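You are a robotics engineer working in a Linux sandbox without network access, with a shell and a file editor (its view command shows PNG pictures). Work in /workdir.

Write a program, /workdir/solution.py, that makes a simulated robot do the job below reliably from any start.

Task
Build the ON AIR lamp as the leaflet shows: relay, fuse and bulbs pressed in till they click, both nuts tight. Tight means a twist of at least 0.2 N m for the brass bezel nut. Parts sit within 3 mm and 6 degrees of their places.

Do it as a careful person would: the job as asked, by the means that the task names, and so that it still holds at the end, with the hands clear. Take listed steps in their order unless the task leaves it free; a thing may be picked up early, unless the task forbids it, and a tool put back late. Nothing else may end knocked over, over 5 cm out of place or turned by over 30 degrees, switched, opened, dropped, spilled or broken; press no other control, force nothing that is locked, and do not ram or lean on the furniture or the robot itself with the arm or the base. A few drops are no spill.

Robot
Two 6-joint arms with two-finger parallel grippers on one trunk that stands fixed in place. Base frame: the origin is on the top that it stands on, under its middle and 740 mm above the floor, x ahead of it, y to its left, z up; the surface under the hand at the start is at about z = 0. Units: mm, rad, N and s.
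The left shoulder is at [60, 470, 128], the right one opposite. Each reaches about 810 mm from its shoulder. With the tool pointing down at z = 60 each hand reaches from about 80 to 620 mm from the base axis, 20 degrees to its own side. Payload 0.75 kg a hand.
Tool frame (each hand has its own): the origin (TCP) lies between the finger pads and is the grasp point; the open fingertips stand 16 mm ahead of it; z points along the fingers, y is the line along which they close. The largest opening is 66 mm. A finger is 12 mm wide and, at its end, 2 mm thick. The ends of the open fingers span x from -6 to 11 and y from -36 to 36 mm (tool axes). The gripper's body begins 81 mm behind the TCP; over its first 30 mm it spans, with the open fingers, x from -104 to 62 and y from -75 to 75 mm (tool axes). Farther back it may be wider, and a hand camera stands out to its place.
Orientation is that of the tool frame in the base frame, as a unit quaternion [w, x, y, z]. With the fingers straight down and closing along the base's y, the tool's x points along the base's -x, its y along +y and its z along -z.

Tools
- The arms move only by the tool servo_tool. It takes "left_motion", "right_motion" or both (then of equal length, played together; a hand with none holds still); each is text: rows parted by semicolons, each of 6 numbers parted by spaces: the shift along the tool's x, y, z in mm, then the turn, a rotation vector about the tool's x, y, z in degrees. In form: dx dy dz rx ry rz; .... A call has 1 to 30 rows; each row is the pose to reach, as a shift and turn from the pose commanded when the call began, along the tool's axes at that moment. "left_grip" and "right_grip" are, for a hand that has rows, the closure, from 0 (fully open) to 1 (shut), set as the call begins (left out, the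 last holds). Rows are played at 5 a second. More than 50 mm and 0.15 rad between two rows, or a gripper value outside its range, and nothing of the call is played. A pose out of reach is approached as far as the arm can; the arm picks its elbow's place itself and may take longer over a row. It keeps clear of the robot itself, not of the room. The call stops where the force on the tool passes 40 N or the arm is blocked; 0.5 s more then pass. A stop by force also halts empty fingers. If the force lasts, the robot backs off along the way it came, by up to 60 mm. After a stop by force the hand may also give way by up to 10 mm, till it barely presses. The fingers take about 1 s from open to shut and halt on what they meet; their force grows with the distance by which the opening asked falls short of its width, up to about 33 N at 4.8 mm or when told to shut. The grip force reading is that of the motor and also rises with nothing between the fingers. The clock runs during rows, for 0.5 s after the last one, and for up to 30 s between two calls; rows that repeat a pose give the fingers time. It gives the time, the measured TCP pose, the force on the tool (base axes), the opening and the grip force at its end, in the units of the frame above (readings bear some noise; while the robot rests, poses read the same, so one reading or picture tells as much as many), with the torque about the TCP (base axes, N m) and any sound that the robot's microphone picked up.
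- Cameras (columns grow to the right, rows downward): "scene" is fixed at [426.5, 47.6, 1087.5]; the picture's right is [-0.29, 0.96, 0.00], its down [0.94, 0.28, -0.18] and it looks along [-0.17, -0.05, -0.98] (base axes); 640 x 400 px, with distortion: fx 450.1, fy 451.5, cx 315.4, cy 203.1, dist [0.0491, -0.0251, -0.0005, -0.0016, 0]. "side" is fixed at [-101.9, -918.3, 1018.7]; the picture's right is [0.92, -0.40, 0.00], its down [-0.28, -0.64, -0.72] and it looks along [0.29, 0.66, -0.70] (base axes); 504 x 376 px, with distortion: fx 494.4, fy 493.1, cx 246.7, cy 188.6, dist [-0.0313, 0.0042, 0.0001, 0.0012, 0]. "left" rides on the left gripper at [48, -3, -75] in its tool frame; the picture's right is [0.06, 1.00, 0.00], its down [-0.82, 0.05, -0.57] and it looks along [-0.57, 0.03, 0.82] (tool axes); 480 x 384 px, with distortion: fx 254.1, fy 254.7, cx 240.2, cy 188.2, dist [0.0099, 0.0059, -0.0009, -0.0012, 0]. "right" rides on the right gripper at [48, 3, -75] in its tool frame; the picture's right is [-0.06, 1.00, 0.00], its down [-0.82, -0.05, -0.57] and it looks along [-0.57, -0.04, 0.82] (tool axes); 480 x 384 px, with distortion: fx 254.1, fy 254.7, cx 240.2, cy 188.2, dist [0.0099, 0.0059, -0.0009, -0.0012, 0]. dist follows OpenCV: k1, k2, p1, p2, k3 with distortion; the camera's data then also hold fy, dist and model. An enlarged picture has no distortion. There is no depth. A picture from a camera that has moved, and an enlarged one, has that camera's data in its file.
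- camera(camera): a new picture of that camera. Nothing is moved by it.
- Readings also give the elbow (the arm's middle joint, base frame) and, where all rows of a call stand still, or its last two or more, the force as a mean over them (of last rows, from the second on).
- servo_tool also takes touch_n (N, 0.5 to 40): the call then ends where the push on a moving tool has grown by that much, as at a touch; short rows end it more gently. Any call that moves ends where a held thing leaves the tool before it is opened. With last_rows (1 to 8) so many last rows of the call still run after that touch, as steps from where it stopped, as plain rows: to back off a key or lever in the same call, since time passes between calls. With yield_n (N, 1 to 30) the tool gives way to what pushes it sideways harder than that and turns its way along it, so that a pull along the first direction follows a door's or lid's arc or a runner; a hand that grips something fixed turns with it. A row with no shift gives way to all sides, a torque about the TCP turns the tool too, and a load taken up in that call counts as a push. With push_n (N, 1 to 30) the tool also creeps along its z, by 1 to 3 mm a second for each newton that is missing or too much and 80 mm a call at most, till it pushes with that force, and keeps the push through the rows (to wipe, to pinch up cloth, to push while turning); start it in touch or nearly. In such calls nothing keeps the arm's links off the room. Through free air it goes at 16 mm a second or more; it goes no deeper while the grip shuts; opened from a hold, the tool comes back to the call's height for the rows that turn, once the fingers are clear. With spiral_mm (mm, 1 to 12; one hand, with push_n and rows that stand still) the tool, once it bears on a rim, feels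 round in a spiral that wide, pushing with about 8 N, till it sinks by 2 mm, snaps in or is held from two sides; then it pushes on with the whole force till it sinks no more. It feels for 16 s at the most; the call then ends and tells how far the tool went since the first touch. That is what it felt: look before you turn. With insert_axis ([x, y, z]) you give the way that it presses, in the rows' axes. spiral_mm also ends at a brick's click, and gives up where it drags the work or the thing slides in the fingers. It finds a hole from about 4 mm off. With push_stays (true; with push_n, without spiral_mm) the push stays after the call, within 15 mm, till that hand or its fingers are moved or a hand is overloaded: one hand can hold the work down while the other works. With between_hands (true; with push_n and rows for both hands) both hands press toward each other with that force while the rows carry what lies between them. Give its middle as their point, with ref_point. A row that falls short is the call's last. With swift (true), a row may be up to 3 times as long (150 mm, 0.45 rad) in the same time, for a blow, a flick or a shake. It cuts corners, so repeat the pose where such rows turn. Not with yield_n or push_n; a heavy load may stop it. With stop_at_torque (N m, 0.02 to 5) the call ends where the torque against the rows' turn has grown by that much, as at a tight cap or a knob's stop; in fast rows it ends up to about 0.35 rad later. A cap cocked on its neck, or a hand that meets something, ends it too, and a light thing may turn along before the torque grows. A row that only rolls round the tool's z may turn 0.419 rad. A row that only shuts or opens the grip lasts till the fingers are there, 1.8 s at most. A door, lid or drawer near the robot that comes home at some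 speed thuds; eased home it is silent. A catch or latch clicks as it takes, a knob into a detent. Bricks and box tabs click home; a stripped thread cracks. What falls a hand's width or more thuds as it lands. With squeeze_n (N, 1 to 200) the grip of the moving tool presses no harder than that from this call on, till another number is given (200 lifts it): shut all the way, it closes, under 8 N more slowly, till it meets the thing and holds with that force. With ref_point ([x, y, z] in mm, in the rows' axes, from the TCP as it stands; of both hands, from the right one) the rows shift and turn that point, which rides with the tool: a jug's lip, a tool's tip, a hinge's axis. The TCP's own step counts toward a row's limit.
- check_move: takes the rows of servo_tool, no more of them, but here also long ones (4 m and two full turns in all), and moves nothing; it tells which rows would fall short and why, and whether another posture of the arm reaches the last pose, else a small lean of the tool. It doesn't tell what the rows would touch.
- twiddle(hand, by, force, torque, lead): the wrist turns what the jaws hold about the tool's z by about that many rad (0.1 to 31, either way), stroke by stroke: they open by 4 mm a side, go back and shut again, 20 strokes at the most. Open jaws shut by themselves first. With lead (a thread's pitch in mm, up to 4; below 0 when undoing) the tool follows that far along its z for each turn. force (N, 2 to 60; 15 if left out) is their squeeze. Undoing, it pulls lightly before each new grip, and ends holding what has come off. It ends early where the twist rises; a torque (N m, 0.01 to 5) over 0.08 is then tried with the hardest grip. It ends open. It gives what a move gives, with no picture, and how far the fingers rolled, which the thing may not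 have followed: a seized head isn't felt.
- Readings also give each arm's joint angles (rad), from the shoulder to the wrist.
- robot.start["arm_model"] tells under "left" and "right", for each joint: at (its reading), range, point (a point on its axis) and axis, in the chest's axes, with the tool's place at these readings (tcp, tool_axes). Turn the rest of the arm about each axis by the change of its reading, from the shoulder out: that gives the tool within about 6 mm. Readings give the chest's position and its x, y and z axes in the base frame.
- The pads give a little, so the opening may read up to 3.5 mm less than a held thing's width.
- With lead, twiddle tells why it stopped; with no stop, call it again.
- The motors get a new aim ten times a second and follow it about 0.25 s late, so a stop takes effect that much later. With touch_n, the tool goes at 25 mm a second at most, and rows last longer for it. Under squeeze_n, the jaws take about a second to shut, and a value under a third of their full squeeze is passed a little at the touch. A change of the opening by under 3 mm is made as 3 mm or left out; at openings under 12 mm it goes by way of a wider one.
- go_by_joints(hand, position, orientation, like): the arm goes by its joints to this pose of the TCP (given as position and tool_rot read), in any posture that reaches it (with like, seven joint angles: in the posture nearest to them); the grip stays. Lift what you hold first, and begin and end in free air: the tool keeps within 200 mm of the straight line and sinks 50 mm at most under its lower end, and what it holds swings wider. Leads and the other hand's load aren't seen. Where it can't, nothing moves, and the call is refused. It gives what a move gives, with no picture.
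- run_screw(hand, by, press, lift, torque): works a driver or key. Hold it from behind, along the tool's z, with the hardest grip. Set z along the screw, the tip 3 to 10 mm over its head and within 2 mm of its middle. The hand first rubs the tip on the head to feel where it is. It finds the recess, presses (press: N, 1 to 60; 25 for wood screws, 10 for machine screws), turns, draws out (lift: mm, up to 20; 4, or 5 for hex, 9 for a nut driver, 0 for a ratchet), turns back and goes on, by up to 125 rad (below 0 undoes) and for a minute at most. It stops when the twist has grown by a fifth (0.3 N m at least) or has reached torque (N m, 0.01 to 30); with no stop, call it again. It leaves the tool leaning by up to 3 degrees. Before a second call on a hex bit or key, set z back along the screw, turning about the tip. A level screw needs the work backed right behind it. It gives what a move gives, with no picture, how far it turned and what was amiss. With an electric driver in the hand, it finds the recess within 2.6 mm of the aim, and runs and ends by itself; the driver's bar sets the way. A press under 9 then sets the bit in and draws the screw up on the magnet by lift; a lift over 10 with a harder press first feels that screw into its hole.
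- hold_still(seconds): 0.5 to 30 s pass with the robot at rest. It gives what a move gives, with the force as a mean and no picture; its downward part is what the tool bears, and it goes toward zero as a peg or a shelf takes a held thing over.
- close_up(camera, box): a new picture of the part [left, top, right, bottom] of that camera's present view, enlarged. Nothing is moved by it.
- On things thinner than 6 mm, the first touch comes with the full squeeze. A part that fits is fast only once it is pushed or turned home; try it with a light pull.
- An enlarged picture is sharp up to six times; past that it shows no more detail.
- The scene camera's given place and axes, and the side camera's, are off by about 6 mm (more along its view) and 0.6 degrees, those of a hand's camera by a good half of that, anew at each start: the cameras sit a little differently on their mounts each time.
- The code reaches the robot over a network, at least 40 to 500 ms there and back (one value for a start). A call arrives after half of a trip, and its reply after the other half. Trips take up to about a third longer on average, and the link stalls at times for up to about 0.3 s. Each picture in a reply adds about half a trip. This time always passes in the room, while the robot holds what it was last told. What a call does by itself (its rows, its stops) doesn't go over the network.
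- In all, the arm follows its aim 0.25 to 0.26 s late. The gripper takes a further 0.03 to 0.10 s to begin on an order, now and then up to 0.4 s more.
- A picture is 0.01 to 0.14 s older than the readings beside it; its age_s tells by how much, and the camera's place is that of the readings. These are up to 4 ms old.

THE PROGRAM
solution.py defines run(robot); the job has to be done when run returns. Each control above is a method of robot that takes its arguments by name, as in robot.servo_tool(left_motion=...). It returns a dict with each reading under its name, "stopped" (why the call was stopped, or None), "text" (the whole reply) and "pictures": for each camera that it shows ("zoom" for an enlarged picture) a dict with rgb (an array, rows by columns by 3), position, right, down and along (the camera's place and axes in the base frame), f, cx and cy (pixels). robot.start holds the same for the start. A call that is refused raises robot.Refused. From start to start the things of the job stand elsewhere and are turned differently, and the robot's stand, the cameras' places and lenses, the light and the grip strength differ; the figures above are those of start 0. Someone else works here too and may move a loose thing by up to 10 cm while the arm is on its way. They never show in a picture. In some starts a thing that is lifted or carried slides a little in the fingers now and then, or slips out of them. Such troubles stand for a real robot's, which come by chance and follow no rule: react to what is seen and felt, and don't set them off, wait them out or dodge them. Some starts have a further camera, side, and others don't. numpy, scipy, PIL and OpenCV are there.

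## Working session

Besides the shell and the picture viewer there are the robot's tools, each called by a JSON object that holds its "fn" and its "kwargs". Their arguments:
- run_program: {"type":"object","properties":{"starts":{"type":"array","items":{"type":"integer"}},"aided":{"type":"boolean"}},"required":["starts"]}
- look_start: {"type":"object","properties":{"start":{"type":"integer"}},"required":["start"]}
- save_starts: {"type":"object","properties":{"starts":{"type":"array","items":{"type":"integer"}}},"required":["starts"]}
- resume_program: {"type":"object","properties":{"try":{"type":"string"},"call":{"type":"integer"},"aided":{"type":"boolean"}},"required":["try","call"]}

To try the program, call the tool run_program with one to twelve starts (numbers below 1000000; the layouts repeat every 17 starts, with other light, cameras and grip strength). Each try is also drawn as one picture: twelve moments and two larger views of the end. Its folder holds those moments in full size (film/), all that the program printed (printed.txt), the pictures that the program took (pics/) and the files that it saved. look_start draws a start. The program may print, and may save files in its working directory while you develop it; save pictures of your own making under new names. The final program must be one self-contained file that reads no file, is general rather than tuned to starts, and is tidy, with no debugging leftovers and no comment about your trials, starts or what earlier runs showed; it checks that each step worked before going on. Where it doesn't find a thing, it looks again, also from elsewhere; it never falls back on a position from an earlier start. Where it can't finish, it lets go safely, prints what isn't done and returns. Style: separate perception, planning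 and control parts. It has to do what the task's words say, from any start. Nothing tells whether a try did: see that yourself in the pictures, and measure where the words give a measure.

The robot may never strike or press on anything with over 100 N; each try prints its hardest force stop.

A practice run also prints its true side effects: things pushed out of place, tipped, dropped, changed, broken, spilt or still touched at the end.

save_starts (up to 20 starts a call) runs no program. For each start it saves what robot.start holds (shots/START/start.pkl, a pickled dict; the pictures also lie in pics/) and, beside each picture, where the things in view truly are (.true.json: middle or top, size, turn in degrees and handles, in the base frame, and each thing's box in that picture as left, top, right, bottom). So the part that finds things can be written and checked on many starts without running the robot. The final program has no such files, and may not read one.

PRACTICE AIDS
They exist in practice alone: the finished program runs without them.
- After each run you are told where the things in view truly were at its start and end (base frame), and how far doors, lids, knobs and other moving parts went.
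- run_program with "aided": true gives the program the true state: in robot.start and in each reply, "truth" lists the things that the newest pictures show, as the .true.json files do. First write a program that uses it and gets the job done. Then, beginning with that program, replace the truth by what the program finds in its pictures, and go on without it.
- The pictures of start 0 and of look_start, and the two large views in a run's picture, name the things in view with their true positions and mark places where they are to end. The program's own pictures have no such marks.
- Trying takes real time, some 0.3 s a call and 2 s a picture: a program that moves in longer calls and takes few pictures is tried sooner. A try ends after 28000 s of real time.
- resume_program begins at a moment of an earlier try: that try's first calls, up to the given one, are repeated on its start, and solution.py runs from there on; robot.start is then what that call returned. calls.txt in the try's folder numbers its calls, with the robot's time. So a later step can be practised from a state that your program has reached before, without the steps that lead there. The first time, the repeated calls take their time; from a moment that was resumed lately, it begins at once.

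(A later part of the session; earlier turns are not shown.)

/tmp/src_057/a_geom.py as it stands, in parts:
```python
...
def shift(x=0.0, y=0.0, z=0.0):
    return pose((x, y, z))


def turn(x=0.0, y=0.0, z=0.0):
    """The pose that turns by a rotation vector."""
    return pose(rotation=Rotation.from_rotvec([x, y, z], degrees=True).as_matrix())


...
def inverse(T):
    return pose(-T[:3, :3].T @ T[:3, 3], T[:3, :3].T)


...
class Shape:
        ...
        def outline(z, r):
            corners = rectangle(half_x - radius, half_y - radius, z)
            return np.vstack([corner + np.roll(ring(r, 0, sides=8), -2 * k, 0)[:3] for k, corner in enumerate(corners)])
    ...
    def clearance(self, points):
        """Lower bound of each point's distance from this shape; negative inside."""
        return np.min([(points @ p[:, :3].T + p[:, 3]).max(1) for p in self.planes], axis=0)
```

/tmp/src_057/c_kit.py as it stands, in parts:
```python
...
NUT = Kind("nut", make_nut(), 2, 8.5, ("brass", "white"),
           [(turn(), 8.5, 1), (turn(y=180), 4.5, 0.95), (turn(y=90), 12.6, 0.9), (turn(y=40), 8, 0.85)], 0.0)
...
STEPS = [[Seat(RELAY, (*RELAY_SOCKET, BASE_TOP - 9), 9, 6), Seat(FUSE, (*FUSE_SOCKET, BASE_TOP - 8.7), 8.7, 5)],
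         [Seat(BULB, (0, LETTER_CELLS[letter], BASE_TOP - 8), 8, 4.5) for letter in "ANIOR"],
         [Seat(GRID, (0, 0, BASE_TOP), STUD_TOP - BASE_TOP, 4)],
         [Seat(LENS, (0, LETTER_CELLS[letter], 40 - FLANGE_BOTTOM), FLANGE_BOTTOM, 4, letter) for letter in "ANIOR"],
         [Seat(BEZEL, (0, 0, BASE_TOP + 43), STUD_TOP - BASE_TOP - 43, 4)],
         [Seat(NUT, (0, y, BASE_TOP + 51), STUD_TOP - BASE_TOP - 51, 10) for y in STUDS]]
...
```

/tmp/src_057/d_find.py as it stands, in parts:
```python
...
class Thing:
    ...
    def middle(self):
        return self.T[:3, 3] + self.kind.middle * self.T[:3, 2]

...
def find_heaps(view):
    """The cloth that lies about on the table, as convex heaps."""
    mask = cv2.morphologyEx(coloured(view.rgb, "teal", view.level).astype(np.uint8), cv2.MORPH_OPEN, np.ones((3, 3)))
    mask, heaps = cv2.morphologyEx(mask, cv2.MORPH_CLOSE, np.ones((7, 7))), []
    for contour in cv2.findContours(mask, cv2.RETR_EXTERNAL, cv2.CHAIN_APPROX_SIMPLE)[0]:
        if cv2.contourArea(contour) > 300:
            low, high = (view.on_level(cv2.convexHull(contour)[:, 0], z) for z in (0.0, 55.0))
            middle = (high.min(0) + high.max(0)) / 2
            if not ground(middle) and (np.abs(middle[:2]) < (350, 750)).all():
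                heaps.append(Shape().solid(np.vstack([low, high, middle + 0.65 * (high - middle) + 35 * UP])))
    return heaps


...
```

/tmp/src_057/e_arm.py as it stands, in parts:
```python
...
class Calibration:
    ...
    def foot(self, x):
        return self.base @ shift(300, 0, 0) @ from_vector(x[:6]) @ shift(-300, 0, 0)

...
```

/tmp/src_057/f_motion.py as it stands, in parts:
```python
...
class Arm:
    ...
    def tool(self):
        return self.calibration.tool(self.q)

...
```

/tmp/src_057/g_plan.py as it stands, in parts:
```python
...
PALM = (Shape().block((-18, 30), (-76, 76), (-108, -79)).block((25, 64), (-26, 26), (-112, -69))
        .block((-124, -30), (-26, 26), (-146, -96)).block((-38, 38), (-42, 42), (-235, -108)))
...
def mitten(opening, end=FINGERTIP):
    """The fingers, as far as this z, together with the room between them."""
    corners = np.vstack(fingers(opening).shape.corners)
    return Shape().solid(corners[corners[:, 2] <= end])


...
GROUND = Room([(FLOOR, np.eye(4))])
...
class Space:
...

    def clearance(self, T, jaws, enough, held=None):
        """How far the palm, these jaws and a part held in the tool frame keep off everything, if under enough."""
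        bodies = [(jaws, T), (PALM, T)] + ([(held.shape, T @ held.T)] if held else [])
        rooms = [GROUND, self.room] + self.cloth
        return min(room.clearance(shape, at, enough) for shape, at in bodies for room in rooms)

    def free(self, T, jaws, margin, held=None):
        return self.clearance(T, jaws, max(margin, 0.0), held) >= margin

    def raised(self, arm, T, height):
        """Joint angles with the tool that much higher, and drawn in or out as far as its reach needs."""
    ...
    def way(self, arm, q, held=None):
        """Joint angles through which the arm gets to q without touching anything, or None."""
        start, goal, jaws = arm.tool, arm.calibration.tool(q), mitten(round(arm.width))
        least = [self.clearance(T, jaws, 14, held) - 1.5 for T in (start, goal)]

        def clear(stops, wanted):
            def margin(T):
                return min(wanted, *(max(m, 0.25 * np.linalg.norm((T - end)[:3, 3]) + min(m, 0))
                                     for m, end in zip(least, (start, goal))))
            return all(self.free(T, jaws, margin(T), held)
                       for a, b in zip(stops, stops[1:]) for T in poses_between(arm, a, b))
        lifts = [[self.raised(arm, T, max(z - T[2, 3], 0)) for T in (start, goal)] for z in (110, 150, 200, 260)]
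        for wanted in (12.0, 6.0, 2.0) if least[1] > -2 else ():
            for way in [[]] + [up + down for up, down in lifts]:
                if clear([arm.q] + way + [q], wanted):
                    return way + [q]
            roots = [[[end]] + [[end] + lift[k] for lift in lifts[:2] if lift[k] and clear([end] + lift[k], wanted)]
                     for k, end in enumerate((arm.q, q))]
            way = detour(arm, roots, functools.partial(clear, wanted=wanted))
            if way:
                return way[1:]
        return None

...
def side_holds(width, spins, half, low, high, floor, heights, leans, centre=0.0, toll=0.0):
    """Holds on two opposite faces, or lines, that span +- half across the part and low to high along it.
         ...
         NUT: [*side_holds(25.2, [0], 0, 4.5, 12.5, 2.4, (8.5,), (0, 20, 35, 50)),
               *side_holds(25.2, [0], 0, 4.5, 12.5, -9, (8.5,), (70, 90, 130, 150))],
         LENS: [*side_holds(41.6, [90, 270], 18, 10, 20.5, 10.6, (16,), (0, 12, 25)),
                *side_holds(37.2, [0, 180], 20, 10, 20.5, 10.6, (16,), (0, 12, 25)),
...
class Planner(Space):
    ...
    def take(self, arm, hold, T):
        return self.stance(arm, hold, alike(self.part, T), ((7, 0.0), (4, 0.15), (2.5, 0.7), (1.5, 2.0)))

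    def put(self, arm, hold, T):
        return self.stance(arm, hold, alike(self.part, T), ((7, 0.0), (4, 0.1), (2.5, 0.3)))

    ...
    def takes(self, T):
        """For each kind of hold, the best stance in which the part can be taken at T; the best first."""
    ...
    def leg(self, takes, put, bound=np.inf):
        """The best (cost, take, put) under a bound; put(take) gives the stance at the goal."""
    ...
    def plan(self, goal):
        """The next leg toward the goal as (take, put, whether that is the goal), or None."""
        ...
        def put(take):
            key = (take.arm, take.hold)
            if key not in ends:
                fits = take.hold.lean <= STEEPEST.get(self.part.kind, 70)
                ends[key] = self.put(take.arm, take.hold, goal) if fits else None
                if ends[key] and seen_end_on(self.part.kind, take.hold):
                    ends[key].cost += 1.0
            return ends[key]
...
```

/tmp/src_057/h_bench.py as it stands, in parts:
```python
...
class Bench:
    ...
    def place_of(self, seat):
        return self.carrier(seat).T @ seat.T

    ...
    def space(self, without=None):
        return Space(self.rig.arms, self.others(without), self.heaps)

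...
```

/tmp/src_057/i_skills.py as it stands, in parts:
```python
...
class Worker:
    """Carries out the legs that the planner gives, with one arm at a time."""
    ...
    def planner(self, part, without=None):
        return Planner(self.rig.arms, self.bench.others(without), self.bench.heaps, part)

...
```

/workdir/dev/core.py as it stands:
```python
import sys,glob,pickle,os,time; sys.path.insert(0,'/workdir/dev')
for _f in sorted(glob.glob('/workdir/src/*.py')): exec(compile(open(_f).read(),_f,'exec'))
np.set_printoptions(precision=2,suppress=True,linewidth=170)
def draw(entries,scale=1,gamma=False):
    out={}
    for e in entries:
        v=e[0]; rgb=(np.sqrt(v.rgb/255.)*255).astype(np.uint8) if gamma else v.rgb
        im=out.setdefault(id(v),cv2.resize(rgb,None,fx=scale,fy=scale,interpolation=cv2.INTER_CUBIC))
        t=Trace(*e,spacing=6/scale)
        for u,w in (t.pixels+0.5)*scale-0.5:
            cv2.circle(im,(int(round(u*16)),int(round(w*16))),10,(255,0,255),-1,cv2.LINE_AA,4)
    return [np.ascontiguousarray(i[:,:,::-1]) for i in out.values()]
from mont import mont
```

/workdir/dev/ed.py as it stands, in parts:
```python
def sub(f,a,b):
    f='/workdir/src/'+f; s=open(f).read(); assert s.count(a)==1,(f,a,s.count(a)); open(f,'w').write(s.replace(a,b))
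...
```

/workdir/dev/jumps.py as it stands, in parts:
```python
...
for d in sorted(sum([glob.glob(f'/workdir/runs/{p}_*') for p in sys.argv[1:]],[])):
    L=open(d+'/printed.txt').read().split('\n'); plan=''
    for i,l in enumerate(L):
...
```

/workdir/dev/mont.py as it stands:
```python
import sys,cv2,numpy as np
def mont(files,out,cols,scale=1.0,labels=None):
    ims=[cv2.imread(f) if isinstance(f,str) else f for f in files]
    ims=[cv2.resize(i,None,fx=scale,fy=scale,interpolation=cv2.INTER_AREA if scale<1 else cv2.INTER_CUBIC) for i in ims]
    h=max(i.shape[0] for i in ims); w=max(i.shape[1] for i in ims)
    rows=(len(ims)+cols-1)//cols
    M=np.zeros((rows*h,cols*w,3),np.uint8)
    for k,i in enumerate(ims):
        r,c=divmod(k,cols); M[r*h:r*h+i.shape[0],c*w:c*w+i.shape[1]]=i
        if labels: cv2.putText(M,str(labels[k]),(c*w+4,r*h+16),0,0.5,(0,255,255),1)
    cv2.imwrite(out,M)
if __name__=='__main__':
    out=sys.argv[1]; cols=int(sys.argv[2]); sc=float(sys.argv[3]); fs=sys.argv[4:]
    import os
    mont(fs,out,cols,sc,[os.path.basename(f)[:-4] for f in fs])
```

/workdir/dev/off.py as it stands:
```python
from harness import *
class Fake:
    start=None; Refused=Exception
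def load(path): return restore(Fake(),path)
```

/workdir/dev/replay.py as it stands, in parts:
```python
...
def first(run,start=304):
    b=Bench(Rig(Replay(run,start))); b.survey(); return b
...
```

View /workdir/runs/057_start320/film.png

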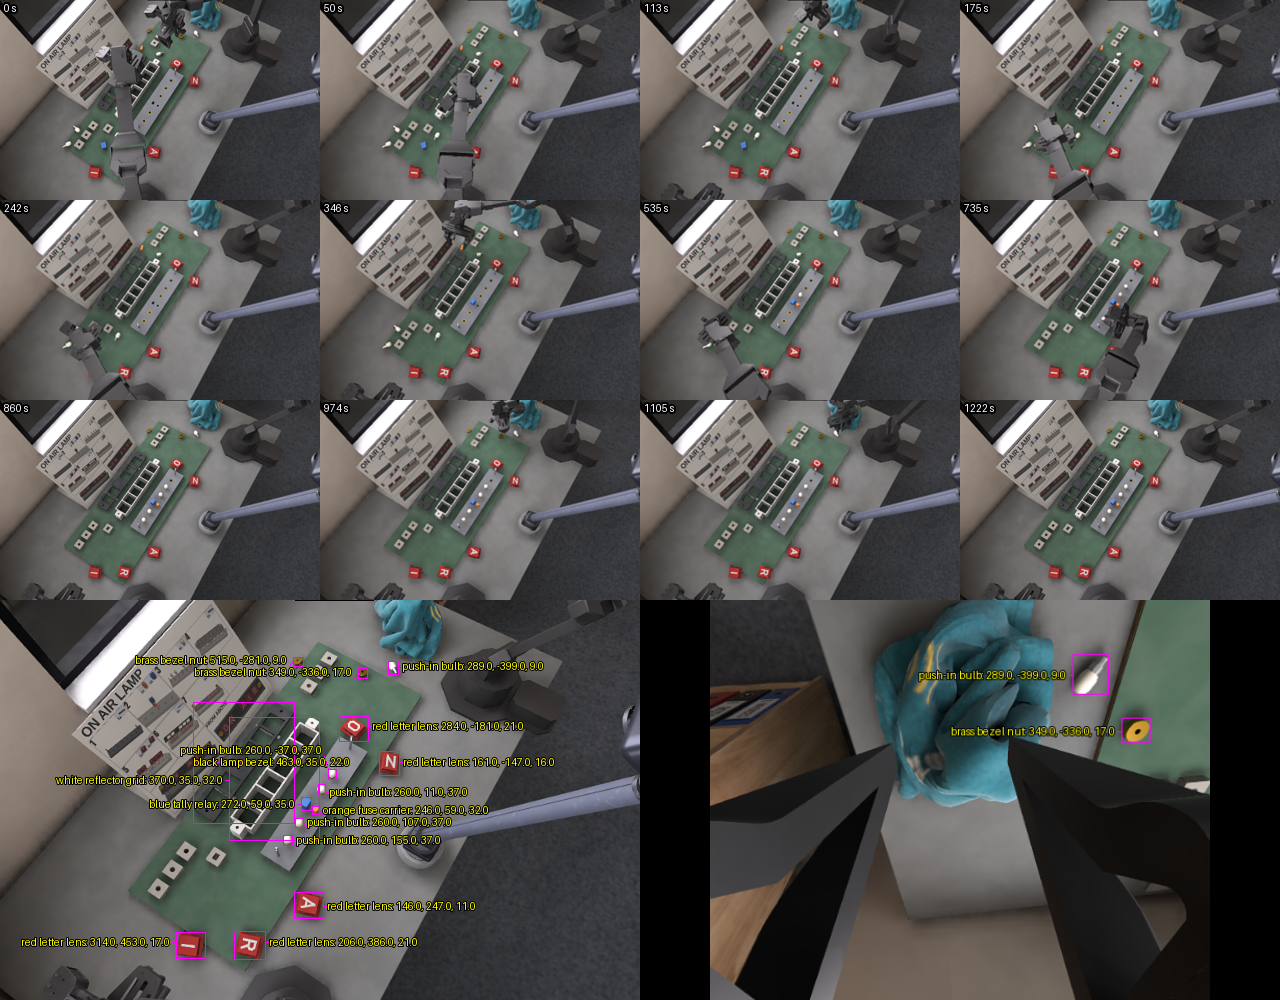

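View /workdir/runs/057_start314/film.png

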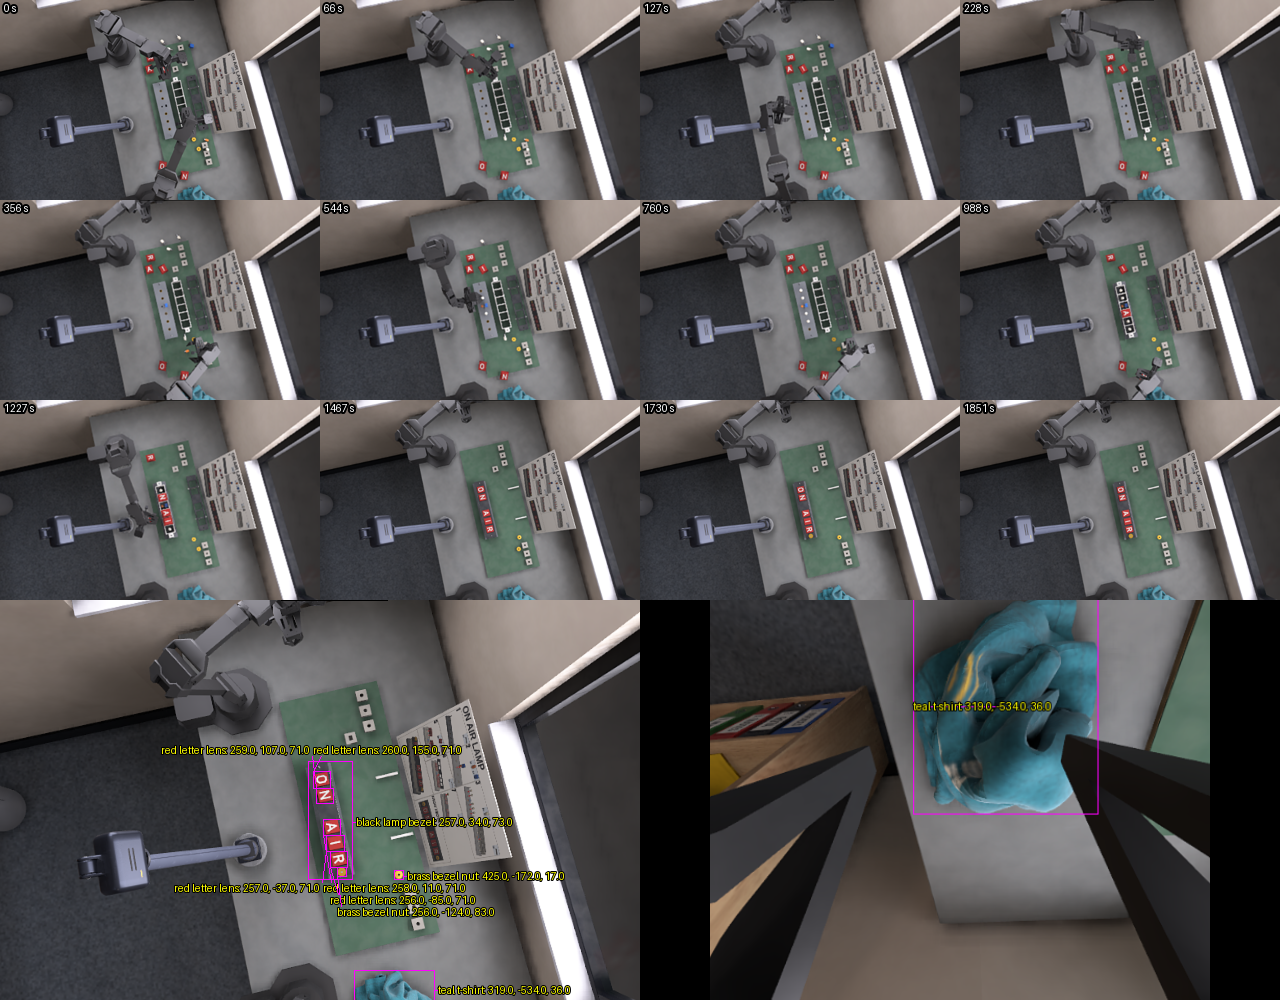

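```bash
cd /workdir/dev; cat > t320.py <<'EOF'
from replay import *
G['find_parts']=core_find
for run,xy in (('057_start320',(29,-434)),('057_start319',(91,-442))):
    b=first(run); w=Worker(b); part=min(b.things[4:],key=lambda t:np.linalg.norm(t.middle[:2]-xy)); seat=STEPS[1][4]
    print(run,part,part.middle.round(),part.T[:3,2].round(2),[(h.corners[0].min(0).round(),h.corners[0].max(0).round(),h.clearance(part.middle[None]).round()) for h in b.heaps])
    pl=w.planner(part); leg=pl.plan(b.place_of(seat)); t=leg[0]; arm=t.arm
    print('  leg',arm.name,t.hold.lean,t.gap,'cost',round(t.cost,1),leg[2],'tool z',t.tool[:3,2].round(2),'x',t.tool[:3,0].round(2))
    sp=b.space()
    for h in (0,26,45,80,120):
        q=sp.raised(arm,t.tool,h)
        if q:
            T=arm.calibration.tool(q[0]); print('   h',h,[[round(float(r.clearance(s,T,20))) for r in [sp.room]+sp.cloth] for s in (PALM,mitten(66),mitten(round(t.opening)))])
    print('  takes',[(k.arm.name[0],k.hold.lean,round(float(k.cost+k.hold.cost),1),round(float(pl.cloth[0].clearance(PALM,k.tool,20)))) for k in pl.takes(part.T)[:16]])
    pickle.dump(([h.corners[0] for h in b.heaps],[(t.kind.name,t.T,t.letter) for t in b.things],b.rig.arms),open(f'/tmp/{run}.pkl','wb'))
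EOF
cat > t314.py <<'EOF'
from off import *
import core
G=core.__dict__
f=sorted(glob.glob('/workdir/runs/053_start206/ck*.pkl'))[-1]; job=load(f[len('/workdir/runs/'):]); b=job.bench
nut=next(t for t in b.things if t.kind is NUT and not t.fitted)
for name,T in (('up',shift(165,-207,10)),('down',shift(165,-207,23)@turn(y=180))):
  nut.T=T; nut.tried=[]
  for seat in STEPS[5]:
    other=next(t for t in b.things if t.kind is NUT and t is not nut); other.T=b.place_of(next(s for s in STEPS[5] if s is not seat))
    pl=job.worker.planner(nut); t0=time.time(); leg=pl.plan(b.place_of(seat))
    print(name,seat.T[1,3],leg and (leg[0].arm.name,leg[0].hold.lean,leg[2],leg[1].T[:3,3].round(),leg[1].T[:3,2].round(1),round(pl.cost,1)),'%.0fs'%(time.time()-t0),[(k.arm.name[0],k.hold.lean) for k in pl.takes(T)[:20]])
EOF
(timeout 400 python t314.py > /tmp/a.txt 2>&1 &); timeout 400 python t320.py 2>&1 | cut -c1-420; cut -c1-420 /tmp/a.txt; cd ..; ls runs/057_start314/pics | grep png | sort -n | tail -32 | tr '\n' ' '
```

```text
057_start320 bulb [  36. -438.    9.] [ 0.84 -0.54  0.01] [(array([ -50., -696.,    0.]), array([ 172., -444.,   90.]), array([34.]))]
  leg right 115 7 cost 1.5 False tool z [ 0.36 -0.24 -0.9 ] x [-0.76  0.49 -0.43]
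   h 0 [[20, 13], [-5, -16], [-5, -8]]
   h 26 [[20, 20], [8, -18], [8, -8]]
   h 45 [[20, 20], [20, -17], [20, -7]]
   h 80 [[20, 20], [20, 6], [20, 14]]
   h 120 [[20, 20], [20, 20], [20, 20]]
  takes [('r', 115, 2.7, 13), ('r', 115, 2.7, 12), ('r', 115, 2.9, 11), ('r', 115, 3.0, 13), ('r', 115, 3.0, 12), ('r', 115, 3.2, 11), ('r', 90, 3.7, 7), ('r', 90, 3.7, 7), ('r', 90, 3.9, 7), ('r', 180, 4.4, 8), ('r', 90, 4.8, -3), ('r', 90, 4.8, -3), ('r', 90, 5.0, -3), ('r', 180, 5.1, 7), ('r', 180, 5.1, 7), ('r', 180, 5.4, 0)]
057_start319 bulb [  83. -442.    9.] [-0.99 -0.15  0.04] [(array([ -50., -704.,    0.]), array([ 169., -446.,   90.]), array([30.]))]
  leg right 115 7 cost 1.2 False tool z [-0.45 -0.07 -0.89] x [-0.88 -0.13  0.46]
   h 0 [[20, 17], [-6, -10], [-5, -4]]
   h 26 [[20, 20], [8, -11], [8, -5]]
   h 45 [[20, 20], [20, -12], [20, -6]]
   h 80 [[20, 20], [20, 9], [20, 13]]
   h 120 [[20, 20], [20, 20], [20, 20]]
  takes [('r', 115, 2.3, 17), ('r', 115, 2.4, 16), ('r', 115, 2.6, 15), ('r', 115, 3.1, 20), ('r', 115, 3.1, 20), ('r', 90, 3.5, 20), ('r', 90, 3.5, 20), ('r', 115, 3.6, 20), ('r', 180, 3.8, 20), ('r', 90, 3.9, 20), ('r', 90, 4.0, 5), ('r', 90, 4.0, 5), ('r', 180, 4.0, 14), ('r', 180, 4.0, 14), ('r', 180, 4.3, 6), ('r', 90, 4.3, 5)]
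up 158.0 ('right', 20, True, array([ -2., 158.,  77.]), array([0., 0., 1.]), np.float64(1.7)) 1s [('r', 0), ('r', 0), ('r', 20), ('r', 20), ('r', 35), ('r', 35), ('r', 50)]
up -158.0 ('right', 0, True, array([  -0., -158.,   77.]), array([0., 0., 1.]), np.float64(1.3)) 1s [('r', 0), ('r', 0), ('r', 20), ('r', 20), ('r', 35), ('r', 35), ('r', 50)]
down 158.0 None 2s [('r', 150)]
down -158.0 None 2s [('r', 150)]
1038_right.png 1042_right.png 1047_scene.png 1048_zoom.png 1049_zoom.png 1050_zoom.png 1051_zoom.png 1052_zoom.png 1053_zoom.png 1054_zoom.png 1057_right.png 1061_right.png 1066_scene.png 1067_zoom.png 1068_zoom.png 1069_zoom.png 1070_zoom.png 1071_zoom.png 1072_zoom.png 1073_zoom.png 1076_right.png 1080_right.png 1085_scene.png 1086_zoom.png 1087_zoom.png 1088_zoom.png 1089_zoom.png 1090_zoom.png 1091_zoom.png 1092_zoom.png 1095_right.png 1099_right.png 
```

```bash
cd /workdir; P=runs/057_start314/pics; python dev/mont.py /tmp/m.png 2 1.3 $P/1095_right.png $P/1099_right.png; sed -n '/^def moved\|^class Shape/,/^def /p' src/a_geom.py | head -120
```

```text
def moved(T, v):
    """T shifted and turned about its own origin by a six-vector in the outer axes."""
    return pose(T[:3, 3] + v[:3], turn(*v[3:6])[:3, :3] @ T[:3, :3])


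def difference(goal, T):
class Shape:
    """A rigid thing as convex solids and the edges that a camera can see on them."""

    def __init__(self):
        self.corners, self.planes, self._edges = [], [], []

    def solid(self, corners):
        corners = np.asarray(corners, float)
        self.corners.append(corners)
        self.planes.append(np.unique(ConvexHull(corners).equations.round(6), axis=0))
        return self

    def edge(self, a, b, normal_1, normal_2, style=SHARP):
        """An edge between two faces."""
        self._edges.append(np.r_[a, b, normal_1, normal_2, style])
        return self

    def mark(self, outline, normal=UP):
        """A closed line on a face: the rim of a hole, or a print."""
        for a, b in zip(outline, np.roll(outline, -1, 0)):
            self.edge(a, b, normal, normal)
        return self

    def stack(self, outlines, upright=SHARP, ends=SHARP):
        """A convex solid through level outlines, listed from the bottom up."""
        self.solid(np.vstack(outlines))
        following = [np.roll(o, -1, 0) for o in outlines]
        sides = [unit(np.cross(following[k] - outlines[k], outlines[k + 1] - outlines[k]))
                 for k in range(len(outlines) - 1)]
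        faces = [np.tile(-UP, (len(outlines[0]), 1))] + sides + [np.tile(UP, (len(outlines[0]), 1))]
        for k, outline in enumerate(outlines):
            for i, corner in enumerate(outline):
                self.edge(corner, following[k][i], faces[k][i], faces[k + 1][i], SMOOTH if 0 < k < len(sides) else ends)
                if k < len(sides):
                    self.edge(corner, outlines[k + 1][i], sides[k][i - 1], sides[k][i], upright)
        return self

    def rounded(self, half_x, half_y, z0, z1, radius):
        """A box with rounded edges."""
        def outline(z, r):
            corners = rectangle(half_x - radius, half_y - radius, z)
            return np.vstack([corner + np.roll(ring(r, 0, sides=8), -2 * k, 0)[:3] for k, corner in enumerate(corners)])
        steps = ((0, 0.05), (0.3, 0.7), (1, 1))
        self.stack([outline(z0 + radius * rise, radius * share) for rise, share in steps]
                   + [outline(z1 - radius * rise, radius * share) for rise, share in steps[::-1]], SMOOTH, SMOOTH)
        inset = 0.28 * radius
        for edge in Shape().box(half_x - inset, half_y - inset, z0 + inset, z1 - inset).edges:
            step = radius * unit(edge[3:6] - edge[:3])
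            self.edge(edge[:3] + step, edge[3:6] - step, edge[6:9], edge[9:12], INNER)
        return self

    def box(self, half_x, half_y, z0, z1, centre=(0, 0)):
        return self.stack([rectangle(half_x, half_y, z, centre) for z in (z0, z1)])

    def lathe(self, profile, centre=(0, 0), sides=24):
        """A solid of revolution through (radius, z) pairs."""
        return self.stack([ring(r, z, centre, sides) for r, z in profile], SMOOTH)

    def block(self, xs, ys, zs):
        """A solid without visible edges, between these bounds."""
        return self.solid(list(itertools.product(xs, ys, zs)))

    def edges(self):
        return np.array(self._edges)

    def cloud(self):
        """Points along the creases of the solids, for collision tests."""
        points = []
        for corners in self.corners:
            hull = ConvexHull(corners)
            points.append(corners[hull.vertices])
            for face, others in enumerate(hull.neighbors):
                for k, other in enumerate(others):
                    if face < other and hull.equations[face, :3] @ hull.equations[other, :3] < 0.9:
                        a, b = corners[np.delete(hull.simplices[face], k)]
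                        count = int(min(np.linalg.norm(b - a) / 3, 10 + np.linalg.norm(b - a) / 12))
                        points.append(np.linspace(a, b, count + 2)[1:-1])
        return np.vstack(points)

    def hides(self, eye, points):
        """Which points lie behind this shape, seen from the eye (all in its own frame)."""
        hidden = np.zeros(len(points), bool)
        rays = points - eye
        end = 1 - 0.4 / np.maximum(np.linalg.norm(rays, axis=1), 1e-6)
        for planes in self.planes:
            start = planes[:, :3] @ eye + planes[:, 3] + 0.03
            slope = rays @ planes[:, :3].T
            slope[np.abs(slope) < 1e-9] = 1e-9
            t = -start / slope
            enter = np.where(slope < 0, t, 0).max(1)
            hidden |= enter < np.minimum(np.where(slope > 0, t, 1).min(1), end)
        return hidden

    def clearance(self, points):
        """Lower bound of each point's distance from this shape; negative inside."""
        return np.min([(points @ p[:, :3].T + p[:, 3]).max(1) for p in self.planes], axis=0)
```

View /tmp/m.png

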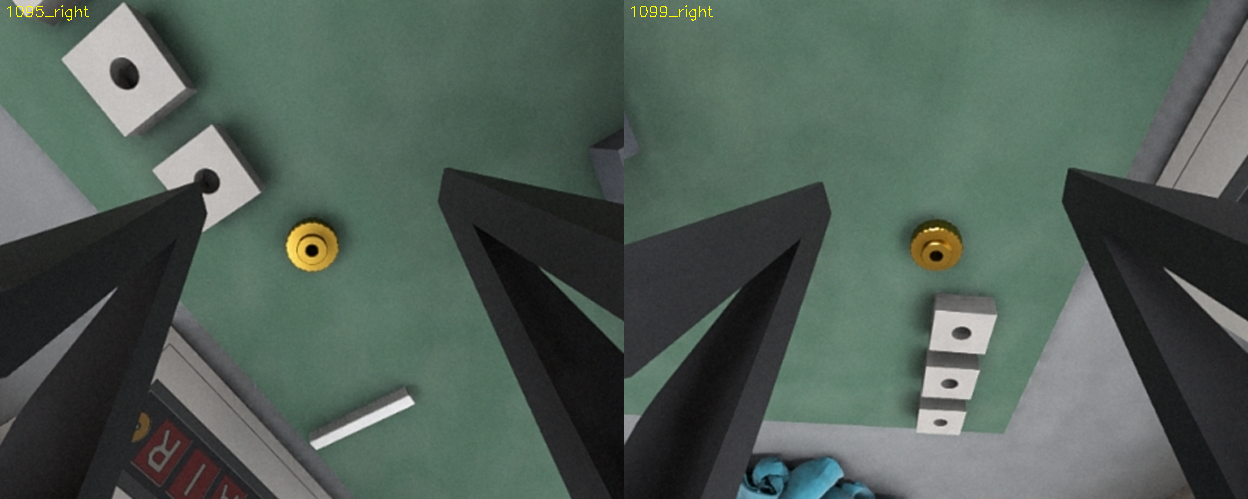

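```bash
cd /workdir; P=runs/057_start320/pics; ls $P | grep "right.png" | sort -n | tail -19 | tr '\n' ' '; python dev/mont.py /tmp/m.png 4 0.7 $(ls $P | grep "right.png" | sort -n | tail -10 | head -8 | sed "s#^#$P/#"); sed -n '/^def measure_held/,/^def measure_seated/p' src/d_find.py; cat > dev/tflip.py <<'EOF'
from off import *
import core
G=core.__dict__
f=sorted(glob.glob('/workdir/runs/053_start206/ck*.pkl'))[-1]; job=load(f[len('/workdir/runs/'):]); b=job.bench
nut=next(t for t in b.things if t.kind is NUT and not t.fitted); pl=job.worker.planner(nut); arm=job.rig.arms[1]
for lean in range(120,181,5):
    holds=list(side_holds(25.2,[0],0,4.5,12.5,-9,(8.5,),(lean,)))
    row=[]
    for depths in holds:
        tk=[(round(float(-(inverse(h.G)@np.array([0,0,8.5,1]))[2]*-1),1),round(float(s.cost),1),h) for h in depths if (s:=pl.take(arm,h,shift(110,-300,23)@turn(y=180)))]
        for depth,c,h in tk[:2]:
            puts=[]
            for drop in (0,4,8,12,16):
                ps=[s.cost for yaw in range(0,360,30) if (s:=pl.put(arm,h,shift(75,-300,10+12.6+drop)@turn(z=yaw)@turn(y=90)@shift(z=-8.5)))]
                puts.append(round(float(min(ps)),1) if ps else None)
            row.append((depth,c,puts))
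        row.append('|')
    print(lean,row)
EOF
cd dev; timeout 300 python tflip.py | cut -c1-330
```

```text
354_right.png 358_right.png 378_right.png 426_right.png 429_right.png 453_right.png 456_right.png 481_right.png 484_right.png 509_right.png 512_right.png 537_right.png 540_right.png 565_right.png 568_right.png 574_right.png 581_right.png 608_right.png 611_right.png def measure_held(part, tool, view, touched):
    """A held part as the hand's camera shows it, and a score.

    It may have slid between the pads; if it has touched anything, it may also have been pushed back or swung round.
    """
    found, fit = fit_thing(part, [view], [], (0.6, 0.6, 0.6, 0.7, 1.5, 0.7), axes=tool[:3, :3])
    best, pads = (found, fit.support), tool @ shift(PAD_MIDDLE, 0, 10)
    shoves, play = ([(0, 7), (20, 0), (-20, 0), (40, 0), (-40, 0)], 12.0) if touched else ([], 2.0)
    for swing, back in [(0, 0)] + shoves if fit.support < 0.72 else ():
        start = part.at(pads @ turn(y=swing) @ inverse(pads) @ part.T @ shift(z=back))
        start = fit_thing(start, [view], [], (4.0, 1.0, 4.0, 1.5, play, 1.5), True, tool[:3, :3])[0]
        found, fit = fit_thing(start, [view], [], (1.0, 0.6, 1.0, 1.0, min(play, 3.0), 1.0), axes=tool[:3, :3])
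        gripped = part.shape.clearance(apply(inverse(found.T) @ tool, [(PAD_MIDDLE, 0, z) for z in (0, 8, 15)])).min()
        score = fit.support * fit.count / (fit.count + 4) - 0.2 - 0.002 * abs(swing) - 0.005 * back
        if score > best[1] and gripped < 3:
            best = (found, score)
    return best


def measure_seated(part, views, screens, entry):
120 ['|', '|']
125 ['|', '|']
130 ['|', '|']
135 ['|', '|']
140 ['|', '|']
145 ['|', '|']
150 ['|', (15.0, 0.0, [None, None, 0.9, 0.7, 0.6]), '|']
155 [(15.0, 0.1, [None, None, None, None, None]), '|', (15.0, 0.0, [None, None, None, None, 1.1]), '|']
160 [(15.0, 0.0, [None, None, None, None, None]), '|', (15.0, 0.0, [None, None, None, None, None]), '|']
165 [(15.0, 0.0, [None, None, None, None, None]), '|', (15.0, 0.0, [None, None, None, None, None]), '|']
170 [(13.5, 0.0, [None, None, None, None, None]), (15.0, 0.0, [None, None, None, None, None]), '|', (13.5, 0.0, [None, None, None, None, None]), (15.0, 0.0, [None, None, None, None, None]), '|']
175 [(13.5, 0.0, [None, None, None, None, None]), (15.0, 0.0, [None, None, None, None, None]), '|', (13.5, 0.0, [None, None, None, None, None]), (15.0, 0.0, [None, None, None, None, None]), '|']
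180 [(13.5, 0.0, [None, None, None, None, None]), (15.0, 0.0, [None, None, None, None, None]), '|', (13.5, 0.0, [None, None, None, None, None]), (15.0, 0.0, [None, None, None, None, None]), '|']
```

View /tmp/m.png

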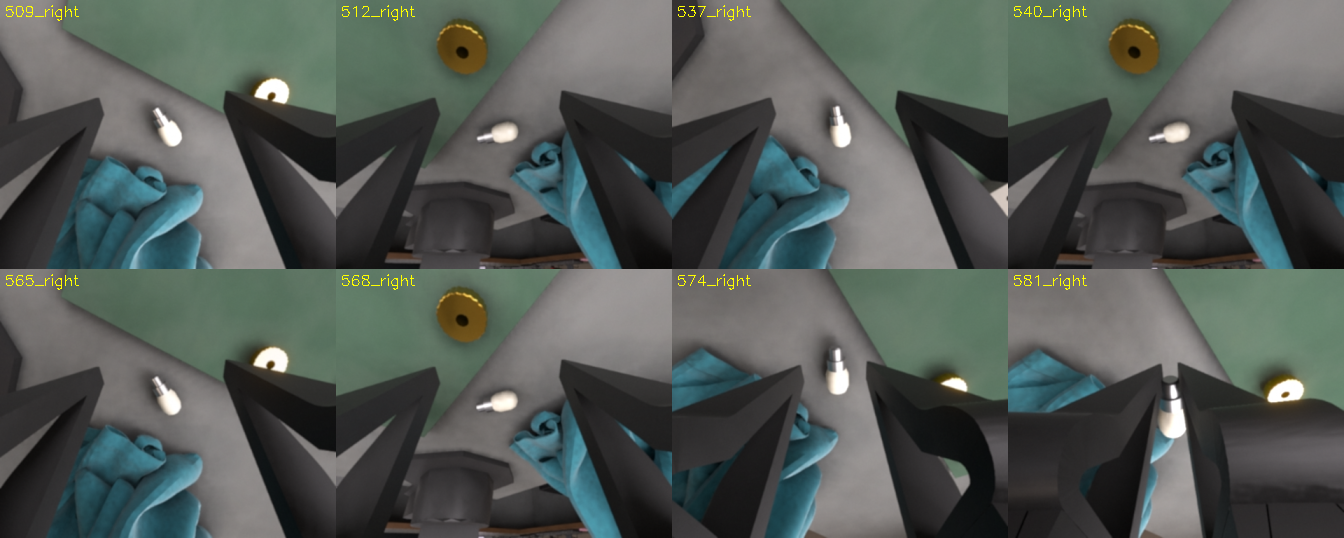

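```bash
cd /workdir/dev; python - <<'EOF'
from ed import *
sub('d_find.py','''    """The cloth that lies about on the table, as convex heaps."""
''','''    """The cloth that lies about on the table, as convex heaps that do not overhang their foot."""
''')
sub('d_find.py','''            middle = (high.min(0) + high.max(0)) / 2
''','''            shared = cv2.intersectConvexConvex(*(outline[:, :2].astype(np.float32) for outline in (low, high)))[1]
            if shared is not None:
                high = np.c_[shared[:, 0], np.full(len(shared), 55.0)]
            middle = (high.min(0) + high.max(0)) / 2
''')
sub('g_plan.py','''    def clearance(self, T, jaws, enough, held=None):
        """How far the palm, these jaws and a part held in the tool frame keep off everything, if under enough."""
        bodies = [(jaws, T), (PALM, T)] + ([(held.shape, T @ held.T)] if held else [])
        rooms = [GROUND, self.room] + self.cloth
        return min(room.clearance(shape, at, enough) for shape, at in bodies for room in rooms)

    def free(self, T, jaws, margin, held=None):
        return self.clearance(T, jaws, max(margin, 0.0), held) >= margin
''','''    def clearance(self, T, jaws, enough, held=None, give=0.0):
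        """How far the palm, these jaws and a part held in the tool frame keep off everything, if under enough.

        The cloth counts as smaller by give.
        """
        bodies = [(jaws, T), (PALM, T)] + ([(held.shape, T @ held.T)] if held else [])
        rooms = [(GROUND, 0.0), (self.room, 0.0)] + [(room, give) for room in self.cloth]
        return min(room.clearance(shape, at, enough) + extra for shape, at in bodies for room, extra in rooms)

    def free(self, T, jaws, margin, held=None, give=0.0):
        return self.clearance(T, jaws, max(margin, 0.0), held, give) >= margin
''')
sub('g_plan.py','''        """Joint angles through which the arm gets to q without touching anything, or None."""
''','''        """Joint angles through which the arm gets to q without touching anything, or None.

        It may brush the cloth's outline no deeper than it does at one of its ends.
        """
''')
sub('g_plan.py','''        least = [self.clearance(T, jaws, 14, held) - 1.5 for T in (start, goal)]
''','''        give = max([3 - room.clearance(shape, T, 3) for room in self.cloth for shape in (jaws, PALM)
                    for T in (start, goal)], default=0.0)
        least = [self.clearance(T, jaws, 14, held, give) - 1.5 for T in (start, goal)]
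''')
sub('g_plan.py','''            return all(self.free(T, jaws, margin(T), held)
''','''            return all(self.free(T, jaws, margin(T), held, give)
''')
sub('g_plan.py','''               *side_holds(25.2, [0], 0, 4.5, 12.5, -9, (8.5,), (70, 90, 130, 150))],
''','''               *side_holds(25.2, [0], 0, 4.5, 12.5, -9, (8.5,), (70, 90, 115)),
               *side_holds(25.2, [0], 0, 4.5, 12.5, -9, (5.5, 6.5), (135, 140, 145))],
''')
EOF
timeout 300 python t320.py 2>&1 | cut -c1-330; timeout 200 python t314.py | cut -c1-330; cd ..; for f in $(grep -l "held thing left\|slipped out" runs/0[3-5]*/printed.txt); do awk -v f=$f '/SEAT/{s=$0} /held thing left|slipped out/{if(/Setback/){sub(/.*SEAT /,"",s); split(s,a,"["); print f,a[1]}}' $f; done | sed 's#runs/##; s#/printed.txt##' | tr '\n' ';'
```

```text
057_start320 bulb [  36. -438.    9.] [ 0.84 -0.54  0.01] [(array([ -41., -696.,    0.]), array([ 172., -486.,   90.]), array([51.]))]
  leg right 65 7 cost 2.3 True tool z [-0.34  0.22 -0.91] x [-0.77  0.5   0.41]
   h 0 [[20, -8], [-2, -11], [-1, 0]]
   h 26 [[20, 14], [9, 3], [9, 11]]
   h 45 [[20, 20], [20, 11], [20, 18]]
   h 80 [[20, 20], [20, 20], [20, 20]]
   h 120 [[20, 20], [20, 20], [20, 20]]
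  takes [('r', 115, 1.1, 20), ('r', 115, 1.1, 20), ('r', 115, 1.2, 20), ('r', 115, 1.2, 20), ('r', 90, 1.2, 9), ('r', 115, 1.2, 20), ('r', 115, 1.2, 20), ('r', 90, 1.2, 10), ('r', 90, 1.7, 7), ('r', 90, 1.7, 7), ('r', 90, 1.7, 7), ('r', 90, 2.0, 7), ('r', 180, 2.6, 15), ('r', 180, 2.6, 15), ('r', 180, 2.7, 11), ('r', 180, 2.7, 1
057_start319 bulb [  83. -442.    9.] [-0.99 -0.15  0.04] [(array([ -42., -704.,    0.]), array([ 169., -485.,   90.]), array([43.]))]
  leg right 65 7 cost 2.7 True tool z [ 0.38  0.06 -0.92] x [0.91 0.14 0.39]
   h 0 [[16, -7], [-2, -13], [-1, 2]]
   h 26 [[16, 15], [9, -4], [9, 10]]
   h 45 [[16, 20], [20, 3], [20, 15]]
   h 80 [[16, 20], [20, 18], [20, 20]]
   h 120 [[16, 20], [20, 20], [20, 20]]
  takes [('r', 115, 1.3, 20), ('r', 115, 1.4, 20), ('r', 115, 1.4, 19), ('r', 90, 1.8, 7), ('r', 90, 1.9, 7), ('r', 90, 1.9, 20), ('r', 90, 2.0, 7), ('r', 90, 2.1, 20), ('r', 90, 2.2, 20), ('r', 115, 2.4, 20), ('r', 115, 2.5, 20), ('r', 180, 2.5, 20), ('r', 180, 2.5, 20), ('r', 180, 3.1, 5), ('r', 180, 3.1, 5), ('r', 115, 3.1, 2
up 158.0 ('right', 20, True, array([ -2., 158.,  77.]), array([0., 0., 1.]), np.float64(1.7)) 1s [('r', 0), ('r', 0), ('r', 20), ('r', 20), ('r', 35), ('r', 35), ('r', 50)]
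up -158.0 ('right', 0, True, array([  -0., -158.,   77.]), array([0., 0., 1.]), np.float64(1.3)) 1s [('r', 0), ('r', 0), ('r', 20), ('r', 20), ('r', 35), ('r', 35), ('r', 50)]
down 158.0 ('right', 140, False, array([ 141., -217.,   27.]), array([0.5, 0.9, 0. ]), np.float64(5.6)) 4s [('r', 145), ('r', 140), ('r', 145), ('r', 140), ('r', 145), ('r', 140), ('r', 135), ('r', 135)]
down -158.0 ('right', 140, False, array([ 141., -217.,   27.]), array([0.5, 0.9, 0. ]), np.float64(5.4)) 4s [('r', 145), ('r', 140), ('r', 145), ('r', 140), ('r', 145), ('r', 140), ('r', 135), ('r', 135)]
030_start11 grid ;032_start5 nut ;033_start34 nut ;033_start50 nut ;033_start50 nut ;033_start50 nut ;034_start65 nut ;040_start70 bezel ;042_start1079 grid ;042_start1079 grid ;043_start108 ;046_start2016 lens A ;046_start2016 bezel ;046_start2019 nut ;046_start2020 lens O ;054_start308 ;057_start314 ;
```

```bash
cd /workdir; ls; ls src dev; wc -l src/*.py solution.py; diff -r src /tmp/src_057 | head -150
```

```text
dev
pics
runs
shots
solution.py
src
src_old
start0
view
dev:
__pycache__
ba1.py
ba2.py
build.py
cal1.py
core.py
det1.py
det2.py
det3.py
dims.pkl
dl.py
drop1.py
drop2.py
drop3.py
drop4.py
drop5.py
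drop6.py
drop7.py
ed.py
exp.py
hand1.pkl
hand1.py
harness.py
holdstat.py
items_bulb.pkl
items_lens.pkl
job1.py
jumps.py
kin1.py
layouts.pkl
lensfit.py
lint.py
mont.py
off.py
old_find.txt
ped.py
pl.py
plan1.py
plot.py
rect.py
regress.py
replay.py
selfc.py
selfc2.py
selfc3.py
show.sh
sum.sh
surveys.pkl
sv.py
sweep_ped.py
synth.py
t1.py
t2.py
t208.py
t208b.py
t209.py
t3.py
t304.py
t314.py
t320.py
t50.py
tflip.py
tv.py
tv2.py
tv4.py
virt.py

src:
a_geom.py
b_vision.py
c_kit.py
d_find.py
e_arm.py
f_motion.py
g_plan.py
h_bench.py
i_skills.py
j_job.py
z_dev.py
   202 src/a_geom.py
   198 src/b_vision.py
   173 src/c_kit.py
   502 src/d_find.py
   149 src/e_arm.py
   273 src/f_motion.py
   447 src/g_plan.py
   325 src/h_bench.py
   444 src/i_skills.py
   109 src/j_job.py
    37 src/z_dev.py
  2759 solution.py
  5618 total
diff -r src/d_find.py /tmp/src_057/d_find.py
163c163
<     """The cloth that lies about on the table, as convex heaps that do not overhang their foot."""
---
>     """The cloth that lies about on the table, as convex heaps."""
169,171d168
<             shared = cv2.intersectConvexConvex(*(outline[:, :2].astype(np.float32) for outline in (low, high)))[1]
<             if shared is not None:
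<                 high = np.c_[shared[:, 0], np.full(len(shared), 55.0)]
diff -r src/g_plan.py /tmp/src_057/g_plan.py
96,100c96,97
<     def clearance(self, T, jaws, enough, held=None, give=0.0):
<         """How far the palm, these jaws and a part held in the tool frame keep off everything, if under enough.
< 
<         The cloth counts as smaller by give.
<         """
---
>     def clearance(self, T, jaws, enough, held=None):
>         """How far the palm, these jaws and a part held in the tool frame keep off everything, if under enough."""
102,103c99,100
<         rooms = [(GROUND, 0.0), (self.room, 0.0)] + [(room, give) for room in self.cloth]
<         return min(room.clearance(shape, at, enough) + extra for shape, at in bodies for room, extra in rooms)
---
>         rooms = [GROUND, self.room] + self.cloth
>         return min(room.clearance(shape, at, enough) for shape, at in bodies for room in rooms)
105,106c102,103
<     def free(self, T, jaws, margin, held=None, give=0.0):
<         return self.clearance(T, jaws, max(margin, 0.0), held, give) >= margin
---
>     def free(self, T, jaws, margin, held=None):
>         return self.clearance(T, jaws, max(margin, 0.0), held) >= margin
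118,121c115
<         """Joint angles through which the arm gets to q without touching anything, or None.
< 
<         It may brush the cloth's outline no deeper than it does at one of its ends.
<         """
---
>         """Joint angles through which the arm gets to q without touching anything, or None."""
123,125c117
<         give = max([3 - room.clearance(shape, T, 3) for room in self.cloth for shape in (jaws, PALM)
<                     for T in (start, goal)], default=0.0)
<         least = [self.clearance(T, jaws, 14, held, give) - 1.5 for T in (start, goal)]
---
>         least = [self.clearance(T, jaws, 14, held) - 1.5 for T in (start, goal)]
131c123
<             return all(self.free(T, jaws, margin(T), held, give)
---
>             return all(self.free(T, jaws, margin(T), held)
251,252c243
<                *side_holds(25.2, [0], 0, 4.5, 12.5, -9, (8.5,), (70, 90, 115)),
<                *side_holds(25.2, [0], 0, 4.5, 12.5, -9, (5.5, 6.5), (135, 140, 145))],
---
>                *side_holds(25.2, [0], 0, 4.5, 12.5, -9, (8.5,), (70, 90, 130, 150))],
```

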